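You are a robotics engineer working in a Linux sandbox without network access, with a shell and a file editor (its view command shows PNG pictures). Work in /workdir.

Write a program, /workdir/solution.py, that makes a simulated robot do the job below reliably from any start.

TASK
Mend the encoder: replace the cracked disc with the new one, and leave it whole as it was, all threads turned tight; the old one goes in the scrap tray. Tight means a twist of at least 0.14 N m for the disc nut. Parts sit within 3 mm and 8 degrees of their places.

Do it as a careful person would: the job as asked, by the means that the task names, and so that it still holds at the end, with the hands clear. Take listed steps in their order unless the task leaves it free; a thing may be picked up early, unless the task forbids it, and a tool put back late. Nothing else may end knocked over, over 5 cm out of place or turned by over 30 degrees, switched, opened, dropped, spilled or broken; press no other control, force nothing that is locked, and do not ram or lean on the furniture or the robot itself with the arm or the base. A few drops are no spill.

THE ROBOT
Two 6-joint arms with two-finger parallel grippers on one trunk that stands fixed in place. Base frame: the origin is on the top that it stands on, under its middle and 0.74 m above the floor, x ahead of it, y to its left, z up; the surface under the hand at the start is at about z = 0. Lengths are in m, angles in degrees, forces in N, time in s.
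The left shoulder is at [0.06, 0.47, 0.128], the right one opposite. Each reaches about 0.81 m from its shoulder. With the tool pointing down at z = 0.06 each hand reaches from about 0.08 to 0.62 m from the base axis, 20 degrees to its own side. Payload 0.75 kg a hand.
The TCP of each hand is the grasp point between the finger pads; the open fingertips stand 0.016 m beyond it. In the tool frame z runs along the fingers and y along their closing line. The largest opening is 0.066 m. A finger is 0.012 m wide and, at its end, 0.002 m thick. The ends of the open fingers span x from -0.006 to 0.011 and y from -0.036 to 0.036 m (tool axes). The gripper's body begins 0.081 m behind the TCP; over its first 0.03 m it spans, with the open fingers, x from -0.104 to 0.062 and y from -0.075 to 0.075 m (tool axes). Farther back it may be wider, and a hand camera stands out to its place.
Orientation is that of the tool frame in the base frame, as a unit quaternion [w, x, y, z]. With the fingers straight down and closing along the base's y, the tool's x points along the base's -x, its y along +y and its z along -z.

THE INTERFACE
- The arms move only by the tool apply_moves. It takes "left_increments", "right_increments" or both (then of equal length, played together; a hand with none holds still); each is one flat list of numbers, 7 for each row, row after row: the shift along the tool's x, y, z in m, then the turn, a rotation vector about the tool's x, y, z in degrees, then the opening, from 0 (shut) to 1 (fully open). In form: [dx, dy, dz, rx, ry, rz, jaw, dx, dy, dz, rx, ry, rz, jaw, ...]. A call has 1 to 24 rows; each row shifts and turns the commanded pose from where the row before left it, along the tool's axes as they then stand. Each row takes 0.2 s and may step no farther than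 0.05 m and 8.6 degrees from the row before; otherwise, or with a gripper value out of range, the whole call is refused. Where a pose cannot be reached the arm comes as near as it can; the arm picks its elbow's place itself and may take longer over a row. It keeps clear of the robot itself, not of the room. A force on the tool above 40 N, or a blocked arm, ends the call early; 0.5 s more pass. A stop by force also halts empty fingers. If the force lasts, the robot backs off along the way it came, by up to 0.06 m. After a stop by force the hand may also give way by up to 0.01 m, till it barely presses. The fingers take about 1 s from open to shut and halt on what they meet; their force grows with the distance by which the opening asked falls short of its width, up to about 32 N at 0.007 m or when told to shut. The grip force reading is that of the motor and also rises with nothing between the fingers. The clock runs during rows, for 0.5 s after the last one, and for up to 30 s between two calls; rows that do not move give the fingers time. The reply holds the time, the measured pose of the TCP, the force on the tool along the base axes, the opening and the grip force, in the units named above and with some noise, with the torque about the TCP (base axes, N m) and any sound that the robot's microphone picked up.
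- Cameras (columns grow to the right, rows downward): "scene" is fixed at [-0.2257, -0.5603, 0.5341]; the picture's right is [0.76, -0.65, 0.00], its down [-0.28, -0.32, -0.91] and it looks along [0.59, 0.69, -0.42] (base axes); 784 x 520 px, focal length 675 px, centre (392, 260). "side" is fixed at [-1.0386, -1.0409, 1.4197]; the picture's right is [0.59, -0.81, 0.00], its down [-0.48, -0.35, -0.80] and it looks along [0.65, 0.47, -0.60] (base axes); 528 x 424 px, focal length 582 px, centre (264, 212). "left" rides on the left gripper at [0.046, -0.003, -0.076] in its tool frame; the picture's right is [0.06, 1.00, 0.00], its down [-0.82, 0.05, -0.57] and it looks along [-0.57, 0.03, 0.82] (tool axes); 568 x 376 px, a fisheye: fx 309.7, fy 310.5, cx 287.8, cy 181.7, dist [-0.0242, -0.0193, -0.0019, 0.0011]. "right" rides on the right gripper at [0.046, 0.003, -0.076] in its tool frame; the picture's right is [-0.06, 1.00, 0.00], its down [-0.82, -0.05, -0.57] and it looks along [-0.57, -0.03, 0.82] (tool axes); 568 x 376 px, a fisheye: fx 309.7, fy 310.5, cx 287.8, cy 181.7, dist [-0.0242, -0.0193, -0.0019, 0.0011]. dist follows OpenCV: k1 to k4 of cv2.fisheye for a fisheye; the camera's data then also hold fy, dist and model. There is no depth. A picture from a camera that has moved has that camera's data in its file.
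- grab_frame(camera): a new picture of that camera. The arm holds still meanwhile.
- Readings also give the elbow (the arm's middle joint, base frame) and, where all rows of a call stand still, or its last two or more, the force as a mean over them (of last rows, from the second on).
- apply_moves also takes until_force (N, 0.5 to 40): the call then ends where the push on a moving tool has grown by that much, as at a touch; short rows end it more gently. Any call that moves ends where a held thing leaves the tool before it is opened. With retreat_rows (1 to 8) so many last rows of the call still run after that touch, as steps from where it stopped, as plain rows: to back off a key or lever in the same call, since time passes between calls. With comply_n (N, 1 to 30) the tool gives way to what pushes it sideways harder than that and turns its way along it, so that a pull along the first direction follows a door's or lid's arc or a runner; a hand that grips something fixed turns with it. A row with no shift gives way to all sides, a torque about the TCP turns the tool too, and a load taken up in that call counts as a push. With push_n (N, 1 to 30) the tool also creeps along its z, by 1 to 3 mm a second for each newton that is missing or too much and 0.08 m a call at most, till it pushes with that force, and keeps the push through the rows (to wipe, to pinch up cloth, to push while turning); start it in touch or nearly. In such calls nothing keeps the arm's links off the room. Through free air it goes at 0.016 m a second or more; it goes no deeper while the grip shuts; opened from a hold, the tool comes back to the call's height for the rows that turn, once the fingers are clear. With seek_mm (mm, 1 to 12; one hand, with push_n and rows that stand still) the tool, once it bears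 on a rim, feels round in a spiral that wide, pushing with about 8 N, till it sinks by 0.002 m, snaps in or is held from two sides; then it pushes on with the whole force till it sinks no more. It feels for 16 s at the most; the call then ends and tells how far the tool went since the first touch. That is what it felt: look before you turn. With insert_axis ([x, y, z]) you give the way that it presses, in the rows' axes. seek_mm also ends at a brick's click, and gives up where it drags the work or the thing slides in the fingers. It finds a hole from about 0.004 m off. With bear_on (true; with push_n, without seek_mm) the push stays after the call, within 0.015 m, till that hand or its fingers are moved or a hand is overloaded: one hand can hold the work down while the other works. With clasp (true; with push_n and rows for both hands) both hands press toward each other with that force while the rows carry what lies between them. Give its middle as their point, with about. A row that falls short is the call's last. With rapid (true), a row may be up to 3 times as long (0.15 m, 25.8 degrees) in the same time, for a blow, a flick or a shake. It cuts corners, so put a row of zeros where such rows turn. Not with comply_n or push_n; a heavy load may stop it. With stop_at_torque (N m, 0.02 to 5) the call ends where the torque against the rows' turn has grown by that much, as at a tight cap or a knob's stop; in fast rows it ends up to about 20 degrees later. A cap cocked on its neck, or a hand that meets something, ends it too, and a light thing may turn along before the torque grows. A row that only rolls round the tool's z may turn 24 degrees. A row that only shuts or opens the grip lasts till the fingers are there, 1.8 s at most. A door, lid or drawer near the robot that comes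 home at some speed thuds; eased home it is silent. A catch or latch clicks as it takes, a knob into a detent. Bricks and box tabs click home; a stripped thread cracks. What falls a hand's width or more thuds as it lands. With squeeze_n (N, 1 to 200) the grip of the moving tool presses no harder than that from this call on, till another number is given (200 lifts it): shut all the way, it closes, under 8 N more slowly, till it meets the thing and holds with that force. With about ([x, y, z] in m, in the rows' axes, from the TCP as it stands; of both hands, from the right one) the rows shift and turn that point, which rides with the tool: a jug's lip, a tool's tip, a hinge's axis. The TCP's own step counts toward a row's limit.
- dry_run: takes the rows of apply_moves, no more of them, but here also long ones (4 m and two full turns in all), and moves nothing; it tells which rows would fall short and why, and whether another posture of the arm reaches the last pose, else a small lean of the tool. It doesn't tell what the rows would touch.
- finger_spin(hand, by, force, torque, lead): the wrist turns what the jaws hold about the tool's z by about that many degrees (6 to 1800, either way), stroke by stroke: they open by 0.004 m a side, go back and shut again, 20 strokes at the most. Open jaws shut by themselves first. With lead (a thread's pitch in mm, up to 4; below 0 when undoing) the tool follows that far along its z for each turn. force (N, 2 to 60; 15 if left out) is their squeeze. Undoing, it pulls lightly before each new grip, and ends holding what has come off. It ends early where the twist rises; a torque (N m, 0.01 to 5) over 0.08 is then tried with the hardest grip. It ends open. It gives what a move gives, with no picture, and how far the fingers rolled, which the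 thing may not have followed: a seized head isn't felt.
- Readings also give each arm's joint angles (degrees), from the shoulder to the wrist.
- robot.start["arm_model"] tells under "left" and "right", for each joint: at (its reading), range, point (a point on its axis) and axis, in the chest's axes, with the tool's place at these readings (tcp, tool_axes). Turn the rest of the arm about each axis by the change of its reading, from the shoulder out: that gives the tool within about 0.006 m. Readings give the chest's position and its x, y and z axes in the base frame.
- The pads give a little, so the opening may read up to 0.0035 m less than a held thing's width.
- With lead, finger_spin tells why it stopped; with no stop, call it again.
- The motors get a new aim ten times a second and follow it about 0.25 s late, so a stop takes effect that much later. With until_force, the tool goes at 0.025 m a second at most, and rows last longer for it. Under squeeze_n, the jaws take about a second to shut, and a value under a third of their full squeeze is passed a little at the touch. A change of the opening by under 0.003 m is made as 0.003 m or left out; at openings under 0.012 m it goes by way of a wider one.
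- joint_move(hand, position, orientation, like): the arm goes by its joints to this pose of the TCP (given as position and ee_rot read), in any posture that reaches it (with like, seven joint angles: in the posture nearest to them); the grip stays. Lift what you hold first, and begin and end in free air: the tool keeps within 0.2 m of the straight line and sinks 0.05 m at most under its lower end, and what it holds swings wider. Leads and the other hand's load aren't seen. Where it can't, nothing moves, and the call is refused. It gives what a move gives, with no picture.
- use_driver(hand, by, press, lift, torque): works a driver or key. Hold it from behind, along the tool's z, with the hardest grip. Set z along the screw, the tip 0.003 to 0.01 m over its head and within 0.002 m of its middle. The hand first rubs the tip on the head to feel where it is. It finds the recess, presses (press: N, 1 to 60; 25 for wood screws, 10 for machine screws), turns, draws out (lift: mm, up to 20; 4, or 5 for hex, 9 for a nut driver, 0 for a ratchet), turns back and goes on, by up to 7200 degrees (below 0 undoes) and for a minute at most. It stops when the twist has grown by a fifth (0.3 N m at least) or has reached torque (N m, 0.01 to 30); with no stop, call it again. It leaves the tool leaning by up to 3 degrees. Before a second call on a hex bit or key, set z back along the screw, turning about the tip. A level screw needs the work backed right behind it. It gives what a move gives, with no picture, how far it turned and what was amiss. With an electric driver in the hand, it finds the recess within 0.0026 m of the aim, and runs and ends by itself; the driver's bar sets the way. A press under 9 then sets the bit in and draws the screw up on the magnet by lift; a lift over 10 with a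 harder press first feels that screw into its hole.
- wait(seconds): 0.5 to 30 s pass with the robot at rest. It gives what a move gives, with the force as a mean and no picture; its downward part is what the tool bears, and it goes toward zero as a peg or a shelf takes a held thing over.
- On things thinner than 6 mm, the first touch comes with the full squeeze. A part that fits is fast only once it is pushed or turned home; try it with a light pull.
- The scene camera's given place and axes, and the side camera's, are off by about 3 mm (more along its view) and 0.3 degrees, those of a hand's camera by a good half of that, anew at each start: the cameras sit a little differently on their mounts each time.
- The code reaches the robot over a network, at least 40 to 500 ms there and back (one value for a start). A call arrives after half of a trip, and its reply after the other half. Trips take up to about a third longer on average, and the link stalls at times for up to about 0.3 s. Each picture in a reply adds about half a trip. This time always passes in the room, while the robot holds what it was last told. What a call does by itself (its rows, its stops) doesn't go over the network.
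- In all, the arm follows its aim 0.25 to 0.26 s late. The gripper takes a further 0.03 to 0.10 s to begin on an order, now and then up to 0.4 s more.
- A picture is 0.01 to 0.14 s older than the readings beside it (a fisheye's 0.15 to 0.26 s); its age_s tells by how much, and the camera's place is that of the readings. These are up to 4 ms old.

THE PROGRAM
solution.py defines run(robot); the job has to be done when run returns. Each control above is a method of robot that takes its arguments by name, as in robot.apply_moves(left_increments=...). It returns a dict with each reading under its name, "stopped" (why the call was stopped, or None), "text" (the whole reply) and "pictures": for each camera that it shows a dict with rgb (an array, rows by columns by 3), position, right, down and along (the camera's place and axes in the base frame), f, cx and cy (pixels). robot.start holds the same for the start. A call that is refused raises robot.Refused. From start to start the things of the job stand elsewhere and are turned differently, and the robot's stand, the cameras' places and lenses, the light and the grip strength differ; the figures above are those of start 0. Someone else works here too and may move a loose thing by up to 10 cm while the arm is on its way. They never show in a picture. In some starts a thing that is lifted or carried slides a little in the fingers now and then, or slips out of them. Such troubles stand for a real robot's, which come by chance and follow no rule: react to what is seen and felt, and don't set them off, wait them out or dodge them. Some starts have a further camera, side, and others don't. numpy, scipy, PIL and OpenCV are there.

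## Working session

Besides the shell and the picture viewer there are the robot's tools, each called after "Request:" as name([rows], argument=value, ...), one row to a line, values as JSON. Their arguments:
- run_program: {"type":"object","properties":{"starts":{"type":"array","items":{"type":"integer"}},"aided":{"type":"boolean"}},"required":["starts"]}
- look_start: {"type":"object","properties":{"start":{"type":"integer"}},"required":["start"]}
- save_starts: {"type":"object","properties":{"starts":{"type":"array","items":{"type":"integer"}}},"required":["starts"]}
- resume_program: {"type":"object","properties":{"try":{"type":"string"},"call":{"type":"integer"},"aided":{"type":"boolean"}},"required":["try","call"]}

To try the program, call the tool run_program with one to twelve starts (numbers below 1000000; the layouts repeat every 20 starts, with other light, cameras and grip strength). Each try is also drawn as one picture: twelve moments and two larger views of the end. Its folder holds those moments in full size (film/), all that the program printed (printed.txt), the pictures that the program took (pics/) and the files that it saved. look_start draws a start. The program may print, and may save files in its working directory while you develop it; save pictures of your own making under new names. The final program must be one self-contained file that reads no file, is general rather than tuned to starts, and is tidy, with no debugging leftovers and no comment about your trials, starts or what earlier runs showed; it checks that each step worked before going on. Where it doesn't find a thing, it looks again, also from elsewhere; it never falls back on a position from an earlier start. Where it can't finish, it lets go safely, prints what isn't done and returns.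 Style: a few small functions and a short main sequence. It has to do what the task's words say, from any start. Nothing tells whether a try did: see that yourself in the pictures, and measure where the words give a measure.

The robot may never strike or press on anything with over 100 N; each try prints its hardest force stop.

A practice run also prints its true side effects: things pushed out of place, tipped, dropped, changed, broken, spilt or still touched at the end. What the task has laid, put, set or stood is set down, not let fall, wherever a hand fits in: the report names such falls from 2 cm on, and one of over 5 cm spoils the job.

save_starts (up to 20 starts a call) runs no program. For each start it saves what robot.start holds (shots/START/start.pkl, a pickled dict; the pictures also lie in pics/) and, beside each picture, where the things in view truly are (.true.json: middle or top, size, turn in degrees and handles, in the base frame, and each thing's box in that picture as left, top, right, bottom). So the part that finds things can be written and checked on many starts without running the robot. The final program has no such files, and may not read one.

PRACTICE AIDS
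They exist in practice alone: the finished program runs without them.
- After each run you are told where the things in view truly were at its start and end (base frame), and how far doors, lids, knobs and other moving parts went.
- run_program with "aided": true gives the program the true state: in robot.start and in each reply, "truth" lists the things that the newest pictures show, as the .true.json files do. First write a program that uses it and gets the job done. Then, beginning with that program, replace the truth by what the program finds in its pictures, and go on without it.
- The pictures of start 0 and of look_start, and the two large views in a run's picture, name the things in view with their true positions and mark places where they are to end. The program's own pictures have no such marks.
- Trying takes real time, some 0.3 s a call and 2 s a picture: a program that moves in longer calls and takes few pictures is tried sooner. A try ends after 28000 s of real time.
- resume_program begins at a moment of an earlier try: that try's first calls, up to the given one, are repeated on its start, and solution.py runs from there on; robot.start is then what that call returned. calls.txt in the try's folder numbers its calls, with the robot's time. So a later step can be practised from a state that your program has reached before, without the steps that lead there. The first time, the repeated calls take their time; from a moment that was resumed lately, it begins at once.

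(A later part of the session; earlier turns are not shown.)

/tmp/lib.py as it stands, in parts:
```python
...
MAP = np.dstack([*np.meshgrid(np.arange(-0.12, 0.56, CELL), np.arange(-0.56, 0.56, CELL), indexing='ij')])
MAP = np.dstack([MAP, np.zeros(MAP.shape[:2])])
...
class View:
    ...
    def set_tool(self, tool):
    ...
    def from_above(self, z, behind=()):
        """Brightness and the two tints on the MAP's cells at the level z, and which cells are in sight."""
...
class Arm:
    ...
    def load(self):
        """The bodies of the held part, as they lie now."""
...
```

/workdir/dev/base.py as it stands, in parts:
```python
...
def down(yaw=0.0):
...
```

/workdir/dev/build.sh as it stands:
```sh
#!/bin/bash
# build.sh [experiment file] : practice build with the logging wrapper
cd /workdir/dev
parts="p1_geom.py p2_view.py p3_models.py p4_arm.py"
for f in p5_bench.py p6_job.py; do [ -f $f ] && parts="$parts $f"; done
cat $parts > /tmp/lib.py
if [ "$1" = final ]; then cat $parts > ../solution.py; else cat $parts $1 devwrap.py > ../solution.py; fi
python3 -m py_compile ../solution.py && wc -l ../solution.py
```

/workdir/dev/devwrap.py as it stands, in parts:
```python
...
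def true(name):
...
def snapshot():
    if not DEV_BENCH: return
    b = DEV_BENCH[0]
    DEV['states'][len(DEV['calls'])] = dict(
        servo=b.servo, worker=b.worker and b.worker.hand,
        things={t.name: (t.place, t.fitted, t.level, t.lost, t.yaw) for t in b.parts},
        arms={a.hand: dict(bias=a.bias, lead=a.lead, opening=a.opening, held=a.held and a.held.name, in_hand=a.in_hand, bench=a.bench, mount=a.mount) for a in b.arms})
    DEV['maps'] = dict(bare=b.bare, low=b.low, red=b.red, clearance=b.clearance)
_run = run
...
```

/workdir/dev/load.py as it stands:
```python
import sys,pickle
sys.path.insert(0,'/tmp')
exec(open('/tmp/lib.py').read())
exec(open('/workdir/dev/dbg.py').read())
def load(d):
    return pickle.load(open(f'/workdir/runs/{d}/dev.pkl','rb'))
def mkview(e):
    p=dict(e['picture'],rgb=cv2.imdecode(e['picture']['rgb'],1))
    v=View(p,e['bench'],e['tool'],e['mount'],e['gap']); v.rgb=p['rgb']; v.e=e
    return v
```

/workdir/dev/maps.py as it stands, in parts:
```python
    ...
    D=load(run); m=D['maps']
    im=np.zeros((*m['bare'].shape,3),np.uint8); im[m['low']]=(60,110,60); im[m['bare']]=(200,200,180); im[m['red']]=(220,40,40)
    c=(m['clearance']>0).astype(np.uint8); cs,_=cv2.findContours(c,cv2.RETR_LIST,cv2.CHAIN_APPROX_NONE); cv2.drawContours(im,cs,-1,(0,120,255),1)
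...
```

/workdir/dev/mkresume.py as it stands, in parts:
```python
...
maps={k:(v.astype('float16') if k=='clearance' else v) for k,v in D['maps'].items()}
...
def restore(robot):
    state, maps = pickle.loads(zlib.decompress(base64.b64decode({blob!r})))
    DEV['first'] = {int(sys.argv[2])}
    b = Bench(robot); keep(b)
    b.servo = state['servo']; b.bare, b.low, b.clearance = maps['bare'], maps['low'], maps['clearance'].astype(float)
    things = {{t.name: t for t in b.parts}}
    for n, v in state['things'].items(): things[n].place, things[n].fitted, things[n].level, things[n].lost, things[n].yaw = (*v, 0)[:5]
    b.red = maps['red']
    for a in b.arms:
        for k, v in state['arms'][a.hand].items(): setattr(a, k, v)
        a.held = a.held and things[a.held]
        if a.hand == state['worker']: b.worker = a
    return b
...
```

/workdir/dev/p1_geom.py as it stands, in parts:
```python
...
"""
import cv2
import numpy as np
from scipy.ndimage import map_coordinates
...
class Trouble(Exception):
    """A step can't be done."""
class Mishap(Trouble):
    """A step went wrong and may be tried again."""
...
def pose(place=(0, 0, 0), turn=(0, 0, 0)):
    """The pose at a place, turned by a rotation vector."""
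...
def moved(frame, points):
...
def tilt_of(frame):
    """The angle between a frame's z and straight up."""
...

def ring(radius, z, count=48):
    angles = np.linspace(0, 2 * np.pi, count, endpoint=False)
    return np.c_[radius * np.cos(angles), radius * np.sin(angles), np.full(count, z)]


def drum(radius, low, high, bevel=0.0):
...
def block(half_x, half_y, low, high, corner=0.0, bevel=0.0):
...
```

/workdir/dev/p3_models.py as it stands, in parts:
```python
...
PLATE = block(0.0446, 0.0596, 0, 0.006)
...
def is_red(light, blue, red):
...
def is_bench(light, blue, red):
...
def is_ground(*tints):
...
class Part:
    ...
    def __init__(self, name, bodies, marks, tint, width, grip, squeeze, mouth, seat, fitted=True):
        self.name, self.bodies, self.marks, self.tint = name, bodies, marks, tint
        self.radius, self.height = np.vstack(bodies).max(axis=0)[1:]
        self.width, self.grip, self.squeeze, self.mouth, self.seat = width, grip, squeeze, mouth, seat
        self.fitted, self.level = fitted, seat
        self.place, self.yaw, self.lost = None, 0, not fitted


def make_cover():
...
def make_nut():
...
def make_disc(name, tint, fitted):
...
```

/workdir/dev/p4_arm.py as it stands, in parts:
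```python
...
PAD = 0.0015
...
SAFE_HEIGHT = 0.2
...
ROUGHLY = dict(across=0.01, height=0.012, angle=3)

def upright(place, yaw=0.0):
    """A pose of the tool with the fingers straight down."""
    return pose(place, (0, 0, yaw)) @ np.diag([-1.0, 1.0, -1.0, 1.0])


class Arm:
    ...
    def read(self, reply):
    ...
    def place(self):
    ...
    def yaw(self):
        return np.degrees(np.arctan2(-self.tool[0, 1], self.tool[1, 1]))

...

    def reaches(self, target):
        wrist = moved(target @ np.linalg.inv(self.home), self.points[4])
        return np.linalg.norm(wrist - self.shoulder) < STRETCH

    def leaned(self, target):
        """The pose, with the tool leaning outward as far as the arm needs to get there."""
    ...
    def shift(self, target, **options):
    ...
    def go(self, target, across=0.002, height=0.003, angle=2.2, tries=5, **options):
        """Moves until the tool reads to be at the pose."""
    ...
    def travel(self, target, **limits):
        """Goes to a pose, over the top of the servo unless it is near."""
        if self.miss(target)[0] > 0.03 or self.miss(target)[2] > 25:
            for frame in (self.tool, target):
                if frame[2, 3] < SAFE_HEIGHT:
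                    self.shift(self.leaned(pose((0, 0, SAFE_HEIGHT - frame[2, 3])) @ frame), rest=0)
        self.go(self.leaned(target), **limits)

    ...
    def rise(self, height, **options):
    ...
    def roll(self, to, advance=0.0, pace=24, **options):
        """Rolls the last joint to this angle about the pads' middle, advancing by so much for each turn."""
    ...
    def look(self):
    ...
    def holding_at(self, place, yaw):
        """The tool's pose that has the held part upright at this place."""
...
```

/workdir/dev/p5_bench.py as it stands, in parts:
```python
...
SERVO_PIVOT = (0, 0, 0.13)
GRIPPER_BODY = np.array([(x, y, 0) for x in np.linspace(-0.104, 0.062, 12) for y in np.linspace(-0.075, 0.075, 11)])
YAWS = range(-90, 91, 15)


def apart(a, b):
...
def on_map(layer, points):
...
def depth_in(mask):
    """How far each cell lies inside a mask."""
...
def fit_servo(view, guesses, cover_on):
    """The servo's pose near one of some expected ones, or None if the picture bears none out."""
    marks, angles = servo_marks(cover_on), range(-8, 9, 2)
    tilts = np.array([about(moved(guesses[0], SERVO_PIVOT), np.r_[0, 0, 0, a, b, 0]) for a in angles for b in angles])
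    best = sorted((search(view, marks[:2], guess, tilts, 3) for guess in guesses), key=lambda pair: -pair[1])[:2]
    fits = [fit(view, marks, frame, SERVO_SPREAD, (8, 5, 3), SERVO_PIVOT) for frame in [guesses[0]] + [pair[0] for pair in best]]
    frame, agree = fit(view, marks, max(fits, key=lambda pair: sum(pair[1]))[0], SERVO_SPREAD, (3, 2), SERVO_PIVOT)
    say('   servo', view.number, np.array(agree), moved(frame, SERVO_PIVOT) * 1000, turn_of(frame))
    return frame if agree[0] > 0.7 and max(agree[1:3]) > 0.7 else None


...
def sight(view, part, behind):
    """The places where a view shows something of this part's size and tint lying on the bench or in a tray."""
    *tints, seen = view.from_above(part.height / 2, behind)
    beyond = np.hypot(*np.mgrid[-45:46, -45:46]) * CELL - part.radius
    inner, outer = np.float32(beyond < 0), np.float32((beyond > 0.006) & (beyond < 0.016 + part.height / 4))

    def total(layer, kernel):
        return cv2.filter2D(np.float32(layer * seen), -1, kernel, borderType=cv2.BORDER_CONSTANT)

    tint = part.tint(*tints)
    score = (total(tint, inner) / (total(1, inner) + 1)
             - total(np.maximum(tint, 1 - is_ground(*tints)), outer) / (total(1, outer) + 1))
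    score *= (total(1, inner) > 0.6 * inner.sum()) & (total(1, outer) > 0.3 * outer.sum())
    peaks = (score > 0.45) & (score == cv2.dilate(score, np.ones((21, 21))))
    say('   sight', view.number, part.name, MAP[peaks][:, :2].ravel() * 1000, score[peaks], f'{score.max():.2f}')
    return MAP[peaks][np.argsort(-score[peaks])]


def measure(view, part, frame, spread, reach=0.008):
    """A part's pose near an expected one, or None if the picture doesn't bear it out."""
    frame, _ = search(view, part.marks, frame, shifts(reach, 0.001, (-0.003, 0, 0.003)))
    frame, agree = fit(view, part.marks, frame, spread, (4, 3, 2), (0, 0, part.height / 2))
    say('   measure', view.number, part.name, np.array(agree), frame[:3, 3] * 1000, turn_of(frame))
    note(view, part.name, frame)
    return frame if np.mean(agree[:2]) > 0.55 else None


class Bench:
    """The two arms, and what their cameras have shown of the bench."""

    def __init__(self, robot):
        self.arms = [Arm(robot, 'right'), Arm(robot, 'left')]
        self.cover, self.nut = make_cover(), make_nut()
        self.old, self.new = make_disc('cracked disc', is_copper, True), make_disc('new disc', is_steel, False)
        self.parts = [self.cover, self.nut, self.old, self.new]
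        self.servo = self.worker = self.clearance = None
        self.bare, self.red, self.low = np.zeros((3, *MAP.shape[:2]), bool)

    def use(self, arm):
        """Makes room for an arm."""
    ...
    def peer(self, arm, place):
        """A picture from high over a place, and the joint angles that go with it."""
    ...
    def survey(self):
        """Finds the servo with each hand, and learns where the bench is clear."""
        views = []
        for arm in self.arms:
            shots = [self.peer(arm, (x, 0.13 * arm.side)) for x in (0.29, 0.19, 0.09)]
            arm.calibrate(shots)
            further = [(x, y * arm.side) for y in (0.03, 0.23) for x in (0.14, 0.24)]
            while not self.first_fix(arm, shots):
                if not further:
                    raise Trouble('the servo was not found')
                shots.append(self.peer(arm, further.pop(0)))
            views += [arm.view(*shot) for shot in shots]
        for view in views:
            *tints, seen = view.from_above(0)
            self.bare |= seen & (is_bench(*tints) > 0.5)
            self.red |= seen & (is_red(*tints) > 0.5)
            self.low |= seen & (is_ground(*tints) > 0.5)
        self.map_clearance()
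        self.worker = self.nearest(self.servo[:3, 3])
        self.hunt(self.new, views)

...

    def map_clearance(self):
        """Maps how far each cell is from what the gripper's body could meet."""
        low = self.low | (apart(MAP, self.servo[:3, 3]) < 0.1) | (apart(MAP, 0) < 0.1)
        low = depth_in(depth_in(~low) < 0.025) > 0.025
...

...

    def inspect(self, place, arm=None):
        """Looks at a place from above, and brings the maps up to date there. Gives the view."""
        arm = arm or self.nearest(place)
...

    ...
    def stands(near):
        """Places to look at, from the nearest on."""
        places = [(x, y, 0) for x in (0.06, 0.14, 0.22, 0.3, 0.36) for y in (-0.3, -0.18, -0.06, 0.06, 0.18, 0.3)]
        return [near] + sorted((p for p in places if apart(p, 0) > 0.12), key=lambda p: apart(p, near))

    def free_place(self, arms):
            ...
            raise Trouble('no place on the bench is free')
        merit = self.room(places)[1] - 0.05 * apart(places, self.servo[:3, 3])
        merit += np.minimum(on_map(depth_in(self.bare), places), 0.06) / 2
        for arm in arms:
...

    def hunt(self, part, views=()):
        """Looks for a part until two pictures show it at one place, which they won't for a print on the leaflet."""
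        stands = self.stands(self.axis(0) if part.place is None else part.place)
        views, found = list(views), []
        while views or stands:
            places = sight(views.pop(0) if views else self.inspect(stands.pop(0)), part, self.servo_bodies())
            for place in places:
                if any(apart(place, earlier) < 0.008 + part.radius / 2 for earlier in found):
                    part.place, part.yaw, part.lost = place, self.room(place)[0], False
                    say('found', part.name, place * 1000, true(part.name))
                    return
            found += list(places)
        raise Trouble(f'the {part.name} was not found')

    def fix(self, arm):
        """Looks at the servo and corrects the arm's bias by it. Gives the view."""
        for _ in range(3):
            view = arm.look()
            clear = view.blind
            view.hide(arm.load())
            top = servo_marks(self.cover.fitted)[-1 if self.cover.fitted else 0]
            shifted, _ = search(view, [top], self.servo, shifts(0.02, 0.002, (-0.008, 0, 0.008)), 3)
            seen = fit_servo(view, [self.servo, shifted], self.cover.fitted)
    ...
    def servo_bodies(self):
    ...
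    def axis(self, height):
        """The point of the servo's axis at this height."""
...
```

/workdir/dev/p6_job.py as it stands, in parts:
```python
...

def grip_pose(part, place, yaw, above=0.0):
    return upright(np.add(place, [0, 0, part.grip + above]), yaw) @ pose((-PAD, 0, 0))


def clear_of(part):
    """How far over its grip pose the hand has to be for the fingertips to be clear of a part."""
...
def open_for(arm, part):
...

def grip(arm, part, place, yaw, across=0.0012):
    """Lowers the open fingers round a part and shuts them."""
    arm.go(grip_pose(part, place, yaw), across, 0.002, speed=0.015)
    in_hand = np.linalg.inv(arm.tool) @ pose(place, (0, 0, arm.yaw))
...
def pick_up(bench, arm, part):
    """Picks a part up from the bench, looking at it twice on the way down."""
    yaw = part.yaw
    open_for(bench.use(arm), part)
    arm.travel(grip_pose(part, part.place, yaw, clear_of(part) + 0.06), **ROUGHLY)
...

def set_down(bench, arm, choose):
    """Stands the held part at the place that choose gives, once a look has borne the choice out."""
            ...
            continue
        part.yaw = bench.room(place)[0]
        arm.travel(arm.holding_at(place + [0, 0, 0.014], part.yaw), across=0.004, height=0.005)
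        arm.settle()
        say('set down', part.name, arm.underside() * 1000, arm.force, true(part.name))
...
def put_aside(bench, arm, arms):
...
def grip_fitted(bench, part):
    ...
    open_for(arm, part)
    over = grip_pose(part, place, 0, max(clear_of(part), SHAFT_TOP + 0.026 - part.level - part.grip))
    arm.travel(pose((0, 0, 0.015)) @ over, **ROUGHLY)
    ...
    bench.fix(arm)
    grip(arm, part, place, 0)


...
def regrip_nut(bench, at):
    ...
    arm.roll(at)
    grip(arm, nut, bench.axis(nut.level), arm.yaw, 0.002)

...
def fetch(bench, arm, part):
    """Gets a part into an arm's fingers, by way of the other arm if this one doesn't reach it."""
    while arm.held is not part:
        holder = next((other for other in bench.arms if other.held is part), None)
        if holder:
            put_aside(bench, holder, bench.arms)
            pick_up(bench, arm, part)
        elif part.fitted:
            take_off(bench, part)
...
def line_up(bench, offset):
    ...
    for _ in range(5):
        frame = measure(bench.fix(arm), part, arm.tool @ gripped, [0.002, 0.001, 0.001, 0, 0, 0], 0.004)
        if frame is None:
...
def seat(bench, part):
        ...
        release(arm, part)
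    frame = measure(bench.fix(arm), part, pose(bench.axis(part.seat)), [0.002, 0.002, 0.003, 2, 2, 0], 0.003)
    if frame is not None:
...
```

```bash
cd /workdir; python3 - <<'EOF'
import pickle, numpy as np
from scipy.spatial.transform import Rotation as R
D=pickle.load(open(f'/workdir/runs/026_start16/dev.pkl','rb'))
for k,(n,kw,r) in enumerate(D['calls'],1):
    if (20<k<37 or 268<k<284) and n!='grab_frame':
        t=[t for t in r['truth'] if t['name']=='encoder cover']
        w,x,y,z=r['right_ee_rot']; M=R.from_quat([x,y,z,w]).as_matrix()
        print(k,r['right_position'],round(np.degrees(np.arctan2(-M[0,1],M[1,1])),1),r['right_joint angles'],r['right_finger_gap'],t and (t[0]['centre'],t[0]['yaw'],t[0]['tilt']),D['states'][k]['things']['cover'][4])
EOF
```

```text
21 [0.1293, -0.0216, 0.1358] 0.2 [81.0, 20.2, 0.0, 80.1, 0.6, 80.0, 80.6] 0.0659 ([0.125, -0.02, 0.123], -90.0, 0) 0
22 [0.1297, -0.0224, 0.1346] 0.2 [80.8, 20.3, 0.0, 80.1, 0.9, 80.2, 80.3] 0.0542 ([0.125, -0.02, 0.123], -90.0, 0) 0
23 [0.1305, -0.0223, 0.1925] 0.4 [80.7, 20.3, 0.0, 69.1, 0.8, 92.6, 80.4] 0.0542 ([0.126, -0.02, 0.181], -90.0, 1) 0
24 [0.1305, -0.0228, 0.1996] 0.4 [80.7, 20.3, 0.0, 67.7, 0.8, 94.0, 80.4] 0.0542 ([0.125, -0.02, 0.188], -90.0, 1) 0
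25 [0.2776, -0.0702, 0.2727] 0.0 [60.9, 23.1, 0.0, 49.1, 1.3, 108.6, 61.3] 0.0542 ([0.273, -0.067, 0.262], -91.0, 0) 0
27 [0.2644, -0.0684, 0.0478] -0.5 [62.7, 25.0, 0.0, 90.0, 0.9, 65.5, 62.8] 0.0538 ([0.26, -0.066, 0.037], -96.0, 0) 0
28 [0.2642, -0.0685, 0.039] -0.5 [62.7, 25.7, 0.0, 90.7, 0.9, 64.1, 62.8] 0.0538 ([0.26, -0.067, 0.028], -96.0, 0) 0
29 [0.2644, -0.068, 0.0337] -0.5 [62.7, 26.2, 0.0, 91.1, 0.9, 63.1, 62.8] 0.0538 ([0.26, -0.066, 0.023], -96.0, 0) 0
30 [0.2644, -0.0681, 0.0337] -0.6 [62.7, 26.2, 0.0, 91.1, 0.8, 63.2, 62.9] 0.0538 ([0.26, -0.066, 0.023], -96.0, 0) 0
31 [0.2644, -0.0681, 0.0337] -0.6 [62.7, 26.2, 0.0, 91.1, 0.8, 63.1, 62.9] 0.0538 ([0.26, -0.066, 0.023], -96.0, 0) 0
32 [0.2643, -0.0681, 0.0337] -0.6 [62.7, 26.2, 0.0, 91.1, 0.8, 63.1, 62.9] 0.0538 ([0.26, -0.066, 0.023], -96.0, 0) 0
33 [0.2643, -0.0681, 0.0337] -0.6 [62.7, 26.2, 0.0, 91.1, 0.8, 63.1, 62.9] 0.0538 ([0.26, -0.066, 0.023], -96.0, 0) 0
34 [0.2641, -0.0681, 0.0336] -0.6 [62.9, 26.2, 0.0, 91.1, 0.6, 63.2, 63.1] 0.0657 ([0.26, -0.066, 0.023], -96.0, 0) 0
35 [0.2635, -0.0691, 0.0798] -0.3 [62.8, 22.7, 0.0, 87.3, 0.7, 71.0, 62.9] 0.0657 ([0.26, -0.066, 0.023], -96.0, 0) 0
36 [0.2637, -0.0691, 0.0809] -0.5 [62.8, 22.6, 0.0, 87.2, 0.6, 71.0, 63.1] 0.0363 ([0.26, -0.066, 0.023], -96.0, 0) 0
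269 [0.2619, -0.0701, 0.2004] 0.0 [62.5, 19.4, 0.0, 69.0, 1.5, 93.8, 62.5] 0.0659 ([0.26, -0.066, 0.023], -96.0, 0) 0
270 [0.2632, -0.0684, 0.1321] -0.4 [62.5, 19.3, 0.0, 82.2, 1.4, 78.4, 62.5] 0.0659 ([0.26, -0.066, 0.023], -96.0, 0) 0
272 [0.265, -0.0674, 0.076] -0.3 [62.6, 22.5, 0.0, 88.4, 1.0, 68.7, 62.5] 0.0659 ([0.26, -0.066, 0.023], -96.0, 0) 0
273 [0.2641, -0.0679, 0.074] -0.3 [62.8, 22.5, 0.0, 88.7, 0.9, 68.4, 62.7] 0.0659 ([0.26, -0.066, 0.023], -96.0, 0) 0
275 [0.2635, -0.0682, 0.0334] -0.3 [62.8, 26.1, 0.0, 91.4, 0.9, 62.9, 62.7] 0.0659 ([0.26, -0.066, 0.023], -96.0, 0) 0
276 [0.2637, -0.0677, 0.0345] -0.3 [62.8, 26.1, 0.0, 91.1, 1.0, 63.1, 62.6] 0.0659 ([0.26, -0.066, 0.023], -96.0, 0) 0
277 [0.2643, -0.0672, 0.0363] -0.3 [62.7, 26.1, 0.0, 90.7, 1.0, 63.7, 62.5] 0.0536 ([0.26, -0.065, 0.023], -96.0, 0) 0
278 [0.2645, -0.0685, 0.0635] -0.3 [62.7, 24.0, 0.0, 88.5, 0.8, 68.3, 62.7] 0.0536 ([0.261, -0.066, 0.05], -96.0, 0) 0
279 [0.2641, -0.0686, 0.2017] -0.1 [62.6, 18.7, 0.0, 69.7, 0.9, 92.3, 62.8] 0.0529 ([0.26, -0.066, 0.188], -101.0, 0) 0
280 [0.1294, -0.0228, 0.2049] -0.2 [81.0, 18.4, 0.0, 69.5, 0.5, 91.7, 81.2] 0.0529 ([0.125, -0.02, 0.191], -101.0, 1) 0
281 [0.1276, -0.0231, 0.1903] -0.2 [81.2, 18.4, 0.0, 72.3, 0.5, 89.0, 81.3] 0.0529 ([0.123, -0.02, 0.176], -101.0, 1) 0
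283 [0.1293, -0.0229, 0.1516] -0.2 [81.0, 18.4, 0.0, 79.7, 0.4, 80.7, 81.1] 0.0529 ([0.125, -0.02, 0.138], -101.0, 2) 0
```

```bash
cd /workdir/dev; python3 - <<'EOF'
s=open('p5_bench.py').read()
s=s.replace("""GRIPPER_BODY = np.array([(x, y, 0) for x in np.linspace(-0.104, 0.062, 12) for y in np.linspace(-0.075, 0.075, 11)])
YAWS = range(-90, 91, 15)
""","""GRIPPER_BODY = [(x, y, -0.081) for x in np.linspace(-0.104, 0.062, 8) for y in np.linspace(-0.075, 0.075, 7)]
KNUCKLES = [(0, -0.045, 0), (0, 0.045, 0)]
""")
s=s.replace("return frame if agree[0] > 0.7 and max(agree[1:3]) > 0.7 else None","return frame if agree[0] > 0.75 and max(agree[1:3]) > 0.7 else None")
s=s.replace("peaks = (score > 0.45)","peaks = (score > 0.55)")
s=s.replace('''class Bench:
''','''def spot(view, part, places):
    """A part's pose at the first of these places where the picture bears it out, or None."""
    frames = (measure(view, part, pose(place), [0.004, 0.004, 0.006, 1, 1, 0]) for place in places)
    return next((frame for frame in frames if frame is not None), None)


class Bench:
''')
s=s.replace("self.bare, self.red, self.low = np.zeros((3, *MAP.shape[:2]), bool)","self.bare, self.red = np.zeros((2, *MAP.shape[:2]), bool)")
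s=s.replace("""for x in (0.29, 0.19, 0.09)]""","""for x, y in ((0.29, 0.13), (0.19, 0.13), (0.09, 0.13), (0, 0.22))]""").replace("self.peer(arm, (x, 0.13 * arm.side))","self.peer(arm, (x, y * arm.side))")
s=s.replace("""        for view in views:
            *tints, seen = view.from_above(0)
            self.bare |= seen & (is_bench(*tints) > 0.5)
            self.red |= seen & (is_red(*tints) > 0.5)
            self.low |= seen & (is_ground(*tints) > 0.5)
        self.map_clearance()
""","""        self.draw_maps(views)
""")
a=s.index("    def map_clearance("); b=s.index("    def inspect(")
s=s[:a]+'''    def draw_maps(self, views):
        """Maps the bare bench, the red tray, and how far each cell is from what the gripper's body could meet."""
        taken = np.zeros_like(self.bare)
        for view in views:
            *tints, seen = view.from_above(0, self.servo_bodies())
            self.bare |= seen & (is_bench(*tints) > 0.5)
            self.red |= seen & (is_red(*tints) > 0.5)
            taken |= seen & (is_ground(*tints) < 0.5)
        tall = depth_in(depth_in(~taken) < 0.005) > 0.04
        self.bare &= depth_in(~tall) > 0.04
        self.clearance = np.min([apart(MAP, self.axis(0)) - 0.04, apart(MAP, 0) - 0.05, depth_in(~tall) - depth_in(tall)], axis=0)

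    def nearest(self, place):
        return min(self.arms, key=lambda arm: apart(arm.shoulder, place))

    def room(self, places, yaw, lean=0):
        """How well a hand that is low at these places clears what stands round them."""
        places, turned = np.asarray(places)[..., None, :], upright((0, 0, 0), yaw, lean)
        room = on_map(self.clearance, places + moved(turned, GRIPPER_BODY)).min(axis=-1)
        if not (self.cover.fitted or self.cover.lost):
            beside = apart(places + moved(turned, KNUCKLES), self.cover.place).min(axis=-1) - self.cover.radius
            room = np.minimum(room, np.where(apart(places, self.cover.place)[..., 0] > self.cover.radius, beside, 1))
        return np.minimum(room, 0.004 if lean else 0.03) - 1e-4 * (abs(yaw) + lean)

    def stance(self, arm, place, leans=(0, 15, 30)):
        """The yaw and the lean that suit a hand best at a place on the bench."""
        def merit(stance):
            tool = upright(np.add(place, [0, 0, 0.02]), *stance)
            return arm.reaches(tool) and abs(arm.wrist_at(tool)) < 150, self.room(place, *stance)

        return max(((yaw, lean) for yaw in range(-180, 180, 15) for lean in leans), key=merit)

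'''+s[b:]
s=s.replace("for x in (0.06, 0.14, 0.22, 0.3, 0.36) for y in (-0.3, -0.18, -0.06, 0.06, 0.18, 0.3)]","for x in (0, 0.1, 0.2, 0.3) for y in (-0.3, -0.18, -0.06, 0.06, 0.18, 0.3)]")
s=s.replace("if apart(p, 0) > 0.12)","if apart(p, 0) > 0.11)")
s=s.replace("""        merit = self.room(places)[1] - 0.05 * apart(places, self.servo[:3, 3])
""","""        merit = np.max([self.room(places, yaw) for yaw in range(-90, 91, 15)], axis=0) - 0.05 * apart(places, self.axis(0))
""")
a=s.index("    def hunt("); b=s.index("    def fix(")
s=s[:a]+'''    def hunt(self, part, views=()):
        """Looks for a part, first in these views, then where it was last and farther and farther from there."""
        if part.place is not None and apart(part.place, self.axis(0)) < 0.04 and self.is_on_servo(part):
            return
        for view in chain(views, map(self.inspect, self.stands(self.axis(0) if part.place is None else part.place))):
            places = sight(view, part, self.servo_bodies())
            frame = spot(view, part, [place for place in places if on_map(self.clearance, place[None]) > 0.01])
            if frame is not None:
                part.place, part.lost = frame[:3, 3] * [1, 1, 0], False
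                say('found', part.name, part.place * 1000, true(part.name))
                return
        raise Trouble(f'the {part.name} was not found')

    def is_on_servo(self, part):
        """Looks whether a lost part has fallen onto the shaft, and notes its height if so."""
        self.use(self.worker).travel(upright(self.axis(SAFE_HEIGHT)), **ROUGHLY)
        frame = spot(self.worker.look(), part, [self.axis(part.seat), self.axis(part.mouth)])
        if frame is not None and apart(frame[:3, 3], self.axis(0)) < 0.006:
            part.fitted, part.lost, part.level = True, False, np.clip(frame[2, 3], part.seat, part.mouth)
        return part.fitted

'''+s[b:]
open('p5_bench.py','w').write(s)

s=open('p1_geom.py').read()
s=s.replace("import cv2\n","from itertools import chain\n\nimport cv2\n")
s=s.replace('''def ring(''','''def yaw_of(tool):
    return np.degrees(np.arctan2(-tool[0, 1], tool[1, 1]))


def ring(''')
open('p1_geom.py','w').write(s)

s=open('p4_arm.py').read()
s=s.replace('''def upright(place, yaw=0.0):
    """A pose of the tool with the fingers straight down."""
    return pose(place, (0, 0, yaw)) @ np.diag([-1.0, 1.0, -1.0, 1.0])
''','''def upright(place, yaw=0.0, lean=0.0):
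    """A pose of the tool with the fingers down, or leaning away from the camera's side."""
    return pose(place, (0, 0, yaw)) @ pose(turn=(0, 180 + lean, 0))
''')
s=s.replace("return np.degrees(np.arctan2(-self.tool[0, 1], self.tool[1, 1]))","return yaw_of(self.tool)")
s=s.replace('''    def reaches(self, target):''','''    def wrist_at(self, target):
        x, y, _ = target[:3, 3] - self.shoulder
        return (np.degrees(np.arctan2(y, x)) - yaw_of(target) + 180) % 360 - 180

    def reaches(self, target):''')
s=s.replace('''            for frame in (self.tool, target):
                if frame[2, 3] < SAFE_HEIGHT:
                    self.shift(self.leaned(pose((0, 0, SAFE_HEIGHT - frame[2, 3])) @ frame), rest=0)
''','''            if self.place[2] < SAFE_HEIGHT:
                self.rise(SAFE_HEIGHT - self.place[2], rest=0)
            if abs(self.wrist_at(target) - self.wrist) > 100:
                self.roll(self.wrist_at(target))
            if target[2, 3] < SAFE_HEIGHT:
                self.shift(self.leaned(pose((0, 0, SAFE_HEIGHT - target[2, 3])) @ target), rest=0)
''')
open('p4_arm.py','w').write(s)

s=open('p3_models.py').read()
s=s.replace("self.place, self.yaw, self.lost = None, 0, not fitted","self.place, self.lost = None, not fitted")
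open('p3_models.py','w').write(s)

s=open('p6_job.py').read()
s=s.replace('''def grip_pose(part, place, yaw, above=0.0):
    return upright(np.add(place, [0, 0, part.grip + above]), yaw) @ pose((-PAD, 0, 0))
''','''def grip_pose(part, place, stance=(0, 0), above=0.0):
    return upright(np.add(place, [0, 0, part.grip - 0.01]), *stance) @ pose((-PAD, 0, -0.01 - above))
''')
s=s.replace("def grip(arm, part, place, yaw, across=0.0012):","def grip(arm, part, place, stance=(0, 0), across=0.0012):")
s=s.replace("arm.go(grip_pose(part, place, yaw), across","arm.go(grip_pose(part, place, stance), across")
a=s.index("    yaw = part.yaw\n"); b=s.index("def set_down(")
s=s[:a]+'''    stance = bench.stance(arm, part.place)
    say('stance', part.name, stance, bench.room(part.place, *stance))
    open_for(bench.use(arm), part)
    arm.travel(grip_pose(part, part.place, stance, clear_of(part) + 0.06), **ROUGHLY)
    view, part.lost = arm.look(), True
    places = [place for place in sight(view, part, bench.servo_bodies()) if apart(place, part.place) < 0.03]
    frame = spot(view, part, places + [part.place])
    if frame is not None:
        arm.go(grip_pose(part, frame[:3, 3], stance, clear_of(part) + 0.003))
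        frame = measure(arm.look(), part, frame, [0.003, 0.003, 0.004, 1, 1, 0], 0.004)
    if frame is None:
        raise Mishap(f'the {part.name} is not where it was')
    part.place = frame[:3, 3]
    grip(arm, part, part.place, stance)
    part.lost = False
    arm.rise(0.03, speed=0.015)


'''+s[b:]
s=s.replace("""        part.yaw = bench.room(place)[0]
        arm.travel(arm.holding_at(place + [0, 0, 0.014], part.yaw), across=0.004, height=0.005)
""","""        yaw, _ = bench.stance(arm, place, [0])
        arm.travel(arm.holding_at(place + [0, 0, 0.014], yaw), across=0.004, height=0.005)
""")
s=s.replace("over = grip_pose(part, place, 0, max(","over = grip_pose(part, place, above=max(")
s=s.replace("    grip(arm, part, place, 0)\n","    grip(arm, part, place)\n")
s=s.replace("bench.axis(nut.level), arm.yaw, 0.002)","bench.axis(nut.level), (arm.yaw, 0), 0.002)")
s=s.replace("""    while arm.held is not part:
        holder = next((other for other in bench.arms if other.held is part), None)
        if holder:
            put_aside(bench, holder, bench.arms)
            pick_up(bench, arm, part)
""","""    while arm.held is not part or tilt_of(arm.in_hand) < 180 - ASKEW:
        holder = next((other for other in bench.arms if other.held is part), None)
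        if holder:
            put_aside(bench, holder, [holder, arm])
            pick_up(bench, arm, part)
""")
s=s.replace("def grip_pose(","ASKEW = 8\n\n\ndef grip_pose(")
s=s.replace("[0.002, 0.001, 0.001, 0, 0, 0], 0.004)","[0.003, 0.001, 0.003, 0, 2, 0], 0.004)")
s=s.replace("[0.002, 0.002, 0.003, 2, 2, 0], 0.003)","[0.003, 0.003, 0.004, 2, 2, 0], 0.003)")
open('p6_job.py','w').write(s)

s=open('devwrap.py').read()
s=s.replace("(t.place, t.fitted, t.level, t.lost, t.yaw)","(t.place, t.fitted, t.level, t.lost)").replace("low=b.low, ","")
open('devwrap.py','w').write(s)
s=open('mkresume.py').read()
s=s.replace("things[n].level, things[n].lost, things[n].yaw = (*v, 0)[:5]","things[n].level, things[n].lost = v[:4]").replace("b.bare, b.low, b.clearance = maps['bare'], maps['low'],","b.bare, b.clearance = maps['bare'],")
open('mkresume.py','w').write(s)
s=open('maps.py').read()
s=s.replace("im[m['low']]=(60,110,60); ","")
open('maps.py','w').write(s)
EOF
./build.sh; cd ..; cat > dev/ftest.py <<'EOF'
exec(open('/workdir/dev/load.py').read())
from multiprocessing import Pool
LOG=[]
def say(*a): LOG.append(a)
def note(*a): pass
parts={'encoder cover':make_cover(),'disc nut':make_nut(),'cracked disc':make_disc('cracked disc',is_copper,0),'new disc':make_disc('new disc',is_steel,0)}
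def one(run):
    D=load(run); out=[]; st=list(D['states'].values())[-1]; servo=st['servo']; cl=D['maps']['clearance']
    for n,e in enumerate(D['views']):
        if e['tool'][2,3]<0.24 or not np.any(e['bias']): continue
        v=mkview(e); v.number=n; bodies=[moved(servo,b) for b in (PLATE,block(.03,.03,0,.1),drum(.028,.1,.146))]
        for name,p in parts.items():
            t=e['truth'].get(name); t=t and np.array(t['centre'])
            LOG.clear(); places=sight(v,p,bodies); sc=LOG[-1][4]
            good=False
            for pl,s in zip(places,np.sort(sc)[::-1]):
                f=spot(v,p,[pl]); ag=LOG[-1][3]
                real=t is not None and t[2]<.04 and apart(pl,t)<.035; good|=real
                if real!=(f is not None) or (not real and np.mean(ag[:2])>.45): out.append(f'{run} {n} {name} real={real} accepted={f is not None} score {s:.2f} {ag} {pl[:2]*1000}')
                elif real: out.append('ok')
            if not good and t is not None and t[2]<.04:
                *_,seen=v.from_above(p.height/2,bodies)
                if seen[apart(MAP,t)<p.radius+.02].mean()>.9: out.append(f'{run} {n} {name} MISSED {LOG[0][5]} {t}')
    return out
with Pool(2) as P:
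    for o in P.map(one,sys.argv[1:]): print('\n'.join(l for l in o if l!='ok')); print(o.count('ok'),'ok')
EOF
python3 dev/ftest.py 024_start0 $(cd runs; ls -d 026_*)
```

```text
1299 ../solution.py
024_start0 5 new disc real=False accepted=True score 0.70 [0.48 0.83 0.4  0.62] [38.  8.]
024_start0 5 new disc real=False accepted=True score 0.69 [0.67 0.62 0.5  0.  ] [32. 44.]
024_start0 5 new disc real=False accepted=True score 0.65 [0.69 0.75 0.5  0.  ] [ 480. -270.]
024_start0 14 new disc MISSED 0.49 [ 0.3  -0.23  0.01]
9 ok
026_start1 14 new disc MISSED 0.41 [ 0.25 -0.22  0.01]
10 ok
026_start10 11 new disc real=False accepted=True score 0.69 [0.61 0.67 0.22 0.2 ] [ 26. -28.]
026_start10 21 new disc real=False accepted=False score 0.73 [0.39 0.57 0.43 0.1 ] [370. 158.]
026_start10 21 new disc real=False accepted=False score 0.56 [0.27 0.8  1.   0.33] [380. 110.]
10 ok
026_start11 9 new disc real=False accepted=False score 0.73 [0.58 0.42 0.2  0.  ] [418. 442.]
026_start11 9 new disc real=False accepted=False score 0.71 [0.67 0.33 0.45 0.  ] [404. 376.]
026_start11 19 encoder cover real=True accepted=False score 0.56 [0.41] [ 206. -226.]
026_start11 25 encoder cover real=True accepted=False score 0.62 [0.53] [ 184. -198.]
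026_start11 28 new disc real=False accepted=True score 0.57 [0.38 0.75 0.54 0.09] [342. -26.]
026_start11 31 new disc real=False accepted=False score 0.71 [0.58 0.33 0.44 0.  ] [418. 444.]
026_start11 36 new disc real=False accepted=False score 0.75 [0.55 0.42 0.54 0.22] [514. 358.]
026_start11 39 new disc real=False accepted=True score 0.76 [0.63 0.5  0.62 0.33] [514. 358.]
9 ok
026_start16 5 new disc real=True accepted=False score 0.95 [0.32 0.5  0.42 0.38] [ 188. -242.]
026_start16 9 new disc real=True accepted=False score 0.63 [0.38 0.71 0.43 0.  ] [ 194. -228.]
026_start16 9 new disc real=False accepted=False score 0.56 [0.24 0.67 0.33 0.  ] [ 330. -232.]
026_start16 20 new disc real=False accepted=False score 0.83 [0.64 0.42 0.5  0.  ] [414. 418.]
11 ok
026_start3 5 new disc real=False accepted=False score 0.70 [0.5  0.56 0.75 0.17] [40. 40.]
026_start3 5 new disc real=False accepted=True score 0.62 [0.55 0.67 0.4  0.5 ] [46. -4.]
026_start3 21 new disc real=True accepted=False score 0.74 [1. 0. 0. 0.] [ 172. -188.]
026_start3 26 cracked disc real=True accepted=False score 0.89 [1. 0. 1. 1.] [256. 260.]
15 ok
026_start6 3 new disc real=False accepted=True score 0.63 [0.38 0.83 0.44 0.  ] [534.  28.]
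026_start6 5 new disc real=False accepted=False score 0.68 [0.65 0.3  0.62 0.25] [26. 52.]
026_start6 5 new disc real=False accepted=False score 0.66 [0.3  0.64 0.4  0.12] [30. 26.]
026_start6 14 new disc real=False accepted=False score 0.66 [0.6  0.5  0.25 0.  ] [534. 304.]
026_start6 17 encoder cover MISSED 0.41 [0.17 0.18 0.02]
026_start6 21 new disc real=False accepted=False score 0.65 [0.5  0.58 0.33 0.  ] [388. -16.]
026_start6 24 new disc real=False accepted=True score 0.56 [0.47 0.67 0.67 0.33] [462. 154.]
026_start6 27 new disc real=False accepted=False score 0.61 [0.5  0.57 0.43 0.  ] [476. 144.]
026_start6 29 new disc real=False accepted=False score 0.59 [0.32 0.67 0.43 0.38] [534. 282.]
026_start6 32 new disc real=False accepted=False score 0.69 [0.45 0.5  0.3  0.  ] [536. 274.]
026_start6 34 new disc real=False accepted=False score 0.69 [0.35 0.58 0.62 0.11] [540. 484.]
026_start6 37 new disc real=False accepted=False score 0.71 [0.36 0.58 0.54 0.14] [540. 484.]
14 ok
```

```bash
cd /workdir; sed -i 's/return frame if np.mean(agree\[:2\]) > 0.55 else None/return frame if agree[0] > 0.7 else None/' dev/p5_bench.py; dev/build.sh; sed -i "s/elif real: out.append('ok')/elif real: out.append('ok' if ag[0]>.85 and s>.8 else f'{run} {n} {name} weak {s:.2f} {ag}')/; s/np.mean(ag\[:2\])>.45/ag[0]>.62/" dev/ftest.py; python3 dev/ftest.py 024_start0 $(cd runs; ls -d 026_*); cat > dev/mtest.py <<'EOF'
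exec(open('/workdir/dev/load.py').read())
LOG=[]
def say(*a): LOG.append(a)
def note(*a): pass
parts={p.name:p for p in (make_cover(),make_nut(),make_disc('cracked disc',0,0),make_disc('new disc',0,0))}
for run in sys.argv[1:]:
    D=load(run)
    for n,name,F,tool in D['notes']:
        if name not in parts: continue
        v=mkview(D['views'][n]); v.set_tool(tool); held=v.e['held']; v.number=n; p=parts[name]
        t=v.e['truth'].get({'nut':'disc nut','cover':'encoder cover'}.get(name,name))
        if apart(t['centre'],F[:3,3])>.03: continue
        res=[];ags=[];ang=[]
        for d in [(0,0,0),(.002,.001,.002),(-.002,-.001,-.002),(.002,0,-.003)]:
            f=measure(v,p,pose(d)@F,[0.003,0.001,0.003,0,2,0] if held else [0.003,0.003,0.004,1,1,0],.004); ags.append(LOG[-1][3])
            res.append(LOG[-1][4]-F[:3,3]*1000); ang.append(LOG[-1][5][1])
        print(run,n,name,held and 'held',np.min(ags,0),np.mean(res,0),'sd',np.std(res,0),f'ry {np.mean(ang):.1f} {np.std(ang):.1f}', t['tilt'])
EOF
python3 dev/mtest.py 024_start0 $(cd runs; ls -d 026_*)
```

```text
1299 ../solution.py
024_start0 5 new disc real=False accepted=False score 0.69 [0.67 0.62 0.5  0.  ] [32. 44.]
024_start0 5 new disc real=False accepted=False score 0.65 [0.69 0.75 0.5  0.  ] [ 480. -270.]
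024_start0 14 new disc MISSED 0.49 [ 0.3  -0.23  0.01]
024_start0 20 encoder cover weak 0.76 [0.98]
024_start0 20 disc nut weak 0.93 [0.85 1.   0.94]
024_start0 24 encoder cover weak 0.63 [0.93]
6 ok
026_start1 14 new disc MISSED 0.41 [ 0.25 -0.22  0.01]
026_start1 20 encoder cover weak 0.78 [0.96]
9 ok
026_start10 29 disc nut weak 0.62 [0.8 1.  1. ]
026_start10 31 disc nut weak 0.70 [0.81 1.   1.  ]
026_start10 38 new disc real=False accepted=False score 0.59 [0.67 0.   0.15 0.  ] [144. 442.]
8 ok
026_start11 9 new disc real=False accepted=False score 0.71 [0.67 0.33 0.45 0.  ] [404. 376.]
026_start11 19 encoder cover real=True accepted=False score 0.56 [0.41] [ 206. -226.]
026_start11 25 encoder cover weak 0.70 [1.]
026_start11 25 encoder cover real=True accepted=False score 0.62 [0.53] [ 184. -198.]
026_start11 26 encoder cover weak 0.74 [0.98]
026_start11 32 encoder cover weak 0.76 [0.93]
026_start11 32 disc nut weak 0.78 [1.   0.75 0.64]
026_start11 39 new disc real=False accepted=False score 0.76 [0.63 0.5  0.62 0.33] [514. 358.]
5 ok
026_start16 5 new disc real=True accepted=False score 0.95 [0.32 0.5  0.42 0.38] [ 188. -242.]
026_start16 9 new disc real=True accepted=False score 0.63 [0.38 0.71 0.43 0.  ] [ 194. -228.]
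026_start16 20 new disc real=False accepted=False score 0.83 [0.64 0.42 0.5  0.  ] [414. 418.]
026_start16 23 encoder cover weak 0.68 [0.81]
026_start16 23 encoder cover weak 0.64 [1.]
026_start16 23 new disc weak 0.57 [1.   0.92 0.75 0.  ]
026_start16 24 encoder cover weak 0.75 [0.82]
7 ok
026_start3 21 new disc weak 0.74 [1. 0. 0. 0.]
026_start3 30 disc nut weak 0.89 [0.73 1.   1.  ]
026_start3 34 disc nut weak 0.91 [0.77 0.75 1.  ]
14 ok
026_start6 5 new disc real=False accepted=False score 0.68 [0.65 0.3  0.62 0.25] [26. 52.]
026_start6 17 encoder cover MISSED 0.41 [0.17 0.18 0.02]
026_start6 30 cracked disc weak 0.71 [1.   1.   1.   0.86]
13 ok
024_start0 21 cracked disc None [1.   1.   0.97 0.92] [ 0.35  0.16 -1.36] sd [0.02 0.01 0.07] ry -0.5 0.0 0
024_start0 22 cracked disc None [1.   1.   0.94 0.94] [ 0.42  0.27 -1.14] sd [0.   0.   0.01] ry -0.3 0.0 0
024_start0 25 new disc None [1.   1.   0.71 0.72] [ 0.29  0.   -1.12] sd [0.04 0.   0.15] ry -0.5 0.0 0
024_start0 26 new disc None [1.   1.   0.84 0.56] [ 0.39 -0.04 -1.02] sd [0.01 0.   0.02] ry -0.9 0.0 0
024_start0 27 new disc held [0.96 0.6  0.62 0.9 ] [ 0.22  0.01 -0.3 ] sd [0.01 0.01 0.02] ry 0.3 0.1 0
024_start0 28 new disc held [0.95 0.83 0.54 0.86] [ 0.43 -0.03 -0.9 ] sd [0.01 0.02 0.04] ry 0.3 0.1 0
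024_start0 29 new disc held [0.96 0.83 0.53 0.86] [ 0.41 -0.05 -0.85] sd [0.01 0.   0.02] ry 0.4 0.0 1
024_start0 30 new disc None [0.98 0.88 0.8  0.78] [ 0.38 -0.01 -1.09] sd [0.01 0.   0.02] ry 0.6 0.0 0
024_start0 31 nut None [0.98 1.   0.9 ] [-0.37 -0.16  0.6 ] sd [0.06 0.04 0.23] ry -0.4 0.0 0
024_start0 32 nut None [1.   1.   0.94] [-0.47 -0.25  0.45] sd [0.03 0.01 0.06] ry -0.4 0.0 0
024_start0 33 nut held [0.96 0.95 0.94] [-0.4   0.04  0.22] sd [0.03 0.   0.04] ry 0.7 0.0 1
024_start0 34 nut held [0.96 0.95 0.97] [-0.16  0.02 -0.06] sd [0.02 0.   0.03] ry 0.5 0.0 1
024_start0 35 nut held [0.99 0.95 0.96] [-0.53  0.08  0.42] sd [0.02 0.   0.03] ry 0.5 0.0 1
024_start0 36 nut held [0.99 1.   0.94] [-0.31  0.02  0.13] sd [0.03 0.   0.05] ry 0.6 0.0 1
024_start0 37 cover None [0.98] [ 0.01 -0.04  0.03] sd [0.   0.   0.03] ry -0.1 0.0 0
024_start0 38 cover None [0.98] [-0.   -0.   -0.01] sd [0. 0. 0.] ry 0.0 0.0 0
024_start0 39 cover held [0.93] [ 0.   -0.   -0.01] sd [0. 0. 0.] ry 0.1 0.0 1
024_start0 40 cover held [0.96] [ 0.   -0.   -0.01] sd [0. 0. 0.] ry 0.2 0.0 0
024_start0 41 cover None [0.98] [-0.  0. -0.] sd [0. 0. 0.] ry 0.1 0.0 0
026_start1 21 cracked disc None [1.   1.   1.   0.89] [ 0.29  0.23 -1.35] sd [0.01 0.01 0.04] ry 0.2 0.0 0
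026_start1 22 cracked disc None [1.   1.   0.92 0.9 ] [ 0.39  0.25 -1.07] sd [0.   0.   0.01] ry -0.0 0.0 0
026_start1 25 new disc None [1.   0.94 0.66 0.79] [ 0.23 -0.06 -1.48] sd [0.04 0.01 0.18] ry -0.4 0.0 0
026_start1 26 new disc None [1.   0.88 0.66 0.59] [ 0.45 -0.03 -1.2 ] sd [0.01 0.   0.02] ry -1.1 0.0 0
026_start1 27 new disc held [0.88 0.43 0.53 0.9 ] [-1.67  0.04  2.49] sd [0.06 0.04 0.18] ry 1.0 0.3 1
026_start1 28 new disc held [0.99 0.6  0.56 0.97] [-1.73  0.04  2.5 ] sd [0.01 0.   0.04] ry 1.1 0.1 1
026_start1 29 new disc None [0.98 0.71 0.64 0.72] [ 0.39 -0.04 -1.06] sd [0.01 0.   0.03] ry 1.1 0.0 0
026_start1 30 nut None [0.95 1.   0.78] [-0.02  0.03 -0.73] sd [0.11 0.19 0.61] ry -0.2 0.0 0
026_start1 31 nut None [1.  1.  0.9] [-0.74 -1.05  1.89] sd [0.02 0.03 0.07] ry -0.1 0.0 0
026_start1 32 nut held [0.96 0.86 0.94] [-0.64  0.01  0.45] sd [0.03 0.   0.04] ry 0.7 0.0 0
026_start1 33 nut held [0.99 0.91 0.96] [-0.43  0.04  0.23] sd [0.02 0.   0.02] ry 0.3 0.0 0
026_start1 34 cover None [0.98] [ 0.07 -0.04 -0.14] sd [0.02 0.   0.09] ry -0.3 0.0 0
026_start1 35 cover None [0.98] [ 0.   -0.   -0.01] sd [0. 0. 0.] ry -0.2 0.0 0
026_start1 36 cover held [0.85] [-0.    0.   -0.03] sd [0. 0. 0.] ry 0.9 0.0 1
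026_start1 37 cover held [0.9] [-0.01 -0.01 -0.03] sd [0. 0. 0.] ry 0.4 0.0 1
026_start1 38 cover None [0.99] [-0.    0.   -0.01] sd [0.   0.   0.01] ry 0.3 0.0 0
026_start10 22 new disc None [1.   0.88 0.76 0.89] [ 0.44 -0.18 -1.49] sd [0.06 0.02 0.19] ry -0.2 0.0 0
026_start10 23 new disc None [1.   1.   0.66 0.56] [ 0.33 -0.14 -0.99] sd [0.02 0.   0.06] ry -0.7 0.0 0
026_start10 24 new disc held [0.92 0.66 0.74 0.88] [-0.26  0.17  0.77] sd [0.01 0.01 0.02] ry 1.7 0.0 1
026_start10 25 new disc held [0.91 0.52 0.71 0.84] [ 0.16  0.06 -0.18] sd [0.02 0.   0.06] ry 1.1 0.0 2
026_start10 26 new disc None [0.98 0.74 0.74 0.85] [ 0.41  0.02 -1.23] sd [0.01 0.   0.03] ry 0.9 0.0 0
026_start10 27 nut None [0.86 1.   0.88] [ 0.23  0.17 -1.63] sd [0.19 0.13 0.71] ry -0.4 0.0 0
026_start10 32 nut None [0.67 1.   1.  ] [ 0.03  0.23 -1.4 ] sd [0.   0.08 0.24] ry 0.0 0.0 0
026_start10 33 nut None [1.   1.   0.95] [-0.12 -0.93  1.3 ] sd [0.   0.04 0.08] ry 0.1 0.0 0
026_start10 34 nut held [0.92 1.   0.86] [ 2.16  0.17 -4.12] sd [0.09 0.01 0.15] ry -0.1 0.1 4
026_start10 35 nut held [0.93 1.   0.86] [ 2.18  0.14 -4.21] sd [0.08 0.   0.13] ry -0.0 0.1 4
026_start10 36 nut held [0.9  1.   0.88] [ 2.15  0.14 -4.13] sd [0.09 0.01 0.15] ry -0.0 0.1 4
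026_start10 37 nut held [0.94 1.   0.88] [ 2.17  0.16 -4.13] sd [0.08 0.01 0.14] ry -0.1 0.1 4
026_start11 23 cracked disc None [1.   1.   0.91 0.89] [ 0.34  0.28 -1.51] sd [0.01 0.01 0.06] ry -0.1 0.0 0
026_start11 24 cracked disc None [1.   1.   0.9  0.92] [ 0.31  0.34 -1.14] sd [0.   0.   0.01] ry -0.2 0.0 0
026_start16 21 cracked disc None [1.   1.   1.   0.94] [ 0.44  0.19 -1.6 ] sd [0.04 0.02 0.15] ry -0.2 0.0 0
026_start16 22 cracked disc None [1.   1.   0.98 0.92] [ 0.45  0.15 -1.18] sd [0.01 0.   0.02] ry -0.1 0.0 0
026_start16 25 new disc None [1.   0.88 0.65 0.71] [ 0.49  0.03 -1.73] sd [0.05 0.01 0.16] ry 0.1 0.0 0
026_start16 26 new disc None [1.   1.   0.8  0.56] [ 0.41  0.   -1.04] sd [0.01 0.   0.02] ry -0.8 0.0 0
026_start16 27 new disc held [0.95 0.6  0.55 0.93] [ 0.24  0.03 -0.29] sd [0.03 0.03 0.08] ry 0.8 0.2 1
026_start16 28 new disc held [0.96 0.73 0.54 0.9 ] [ 0.3  -0.   -0.44] sd [0.01 0.01 0.03] ry 0.2 0.0 0
026_start16 29 new disc held [0.93 0.73 0.57 0.93] [-1.3   0.06  1.74] sd [0.03 0.03 0.09] ry 0.9 0.2 2
026_start16 30 new disc held [0.99 0.73 0.48 0.86] [0.11 0.02 0.06] sd [0.02 0.02 0.07] ry 0.7 0.1 1
026_start16 31 new disc held [0.99 0.73 0.5  0.9 ] [ 0.13 -0.01  0.06] sd [0.01 0.01 0.03] ry 0.6 0.0 1
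026_start16 32 new disc None [0.99 0.83 0.68 0.74] [ 0.42 -0.06 -1.13] sd [0.01 0.   0.02] ry 0.9 0.0 0
026_start16 33 nut None [1.   1.   0.82] [ 0.06 -0.   -1.07] sd [0.18 0.01 0.61] ry -0.5 0.0 0
026_start16 34 nut None [1.   1.   0.93] [-0.72  0.01  0.8 ] sd [0.04 0.   0.09] ry -0.4 0.0 0
026_start16 35 nut held [0.99 0.95 0.94] [-1.47  0.08  1.56] sd [0.04 0.   0.06] ry 1.1 0.0 0
026_start16 36 nut held [1.   0.95 0.96] [-1.43 -0.03  1.57] sd [0.04 0.   0.06] ry 0.9 0.0 0
026_start16 37 cover None [0.96] [ 0.03 -0.01 -0.07] sd [0.01 0.   0.07] ry -0.1 0.0 0
026_start16 38 cover None [0.98] [-0.   -0.    0.01] sd [0. 0. 0.] ry -0.1 0.0 0
026_start16 39 cover held [0.86] [-0.   -0.   -0.03] sd [0. 0. 0.] ry -0.3 0.0 1
026_start16 40 cover held [0.91] [-0.01 -0.01 -0.03] sd [0. 0. 0.] ry -0.6 0.0 2
026_start16 41 cover None [0.98] [-0.   -0.   -0.01] sd [0.   0.   0.01] ry 0.2 0.0 0
```

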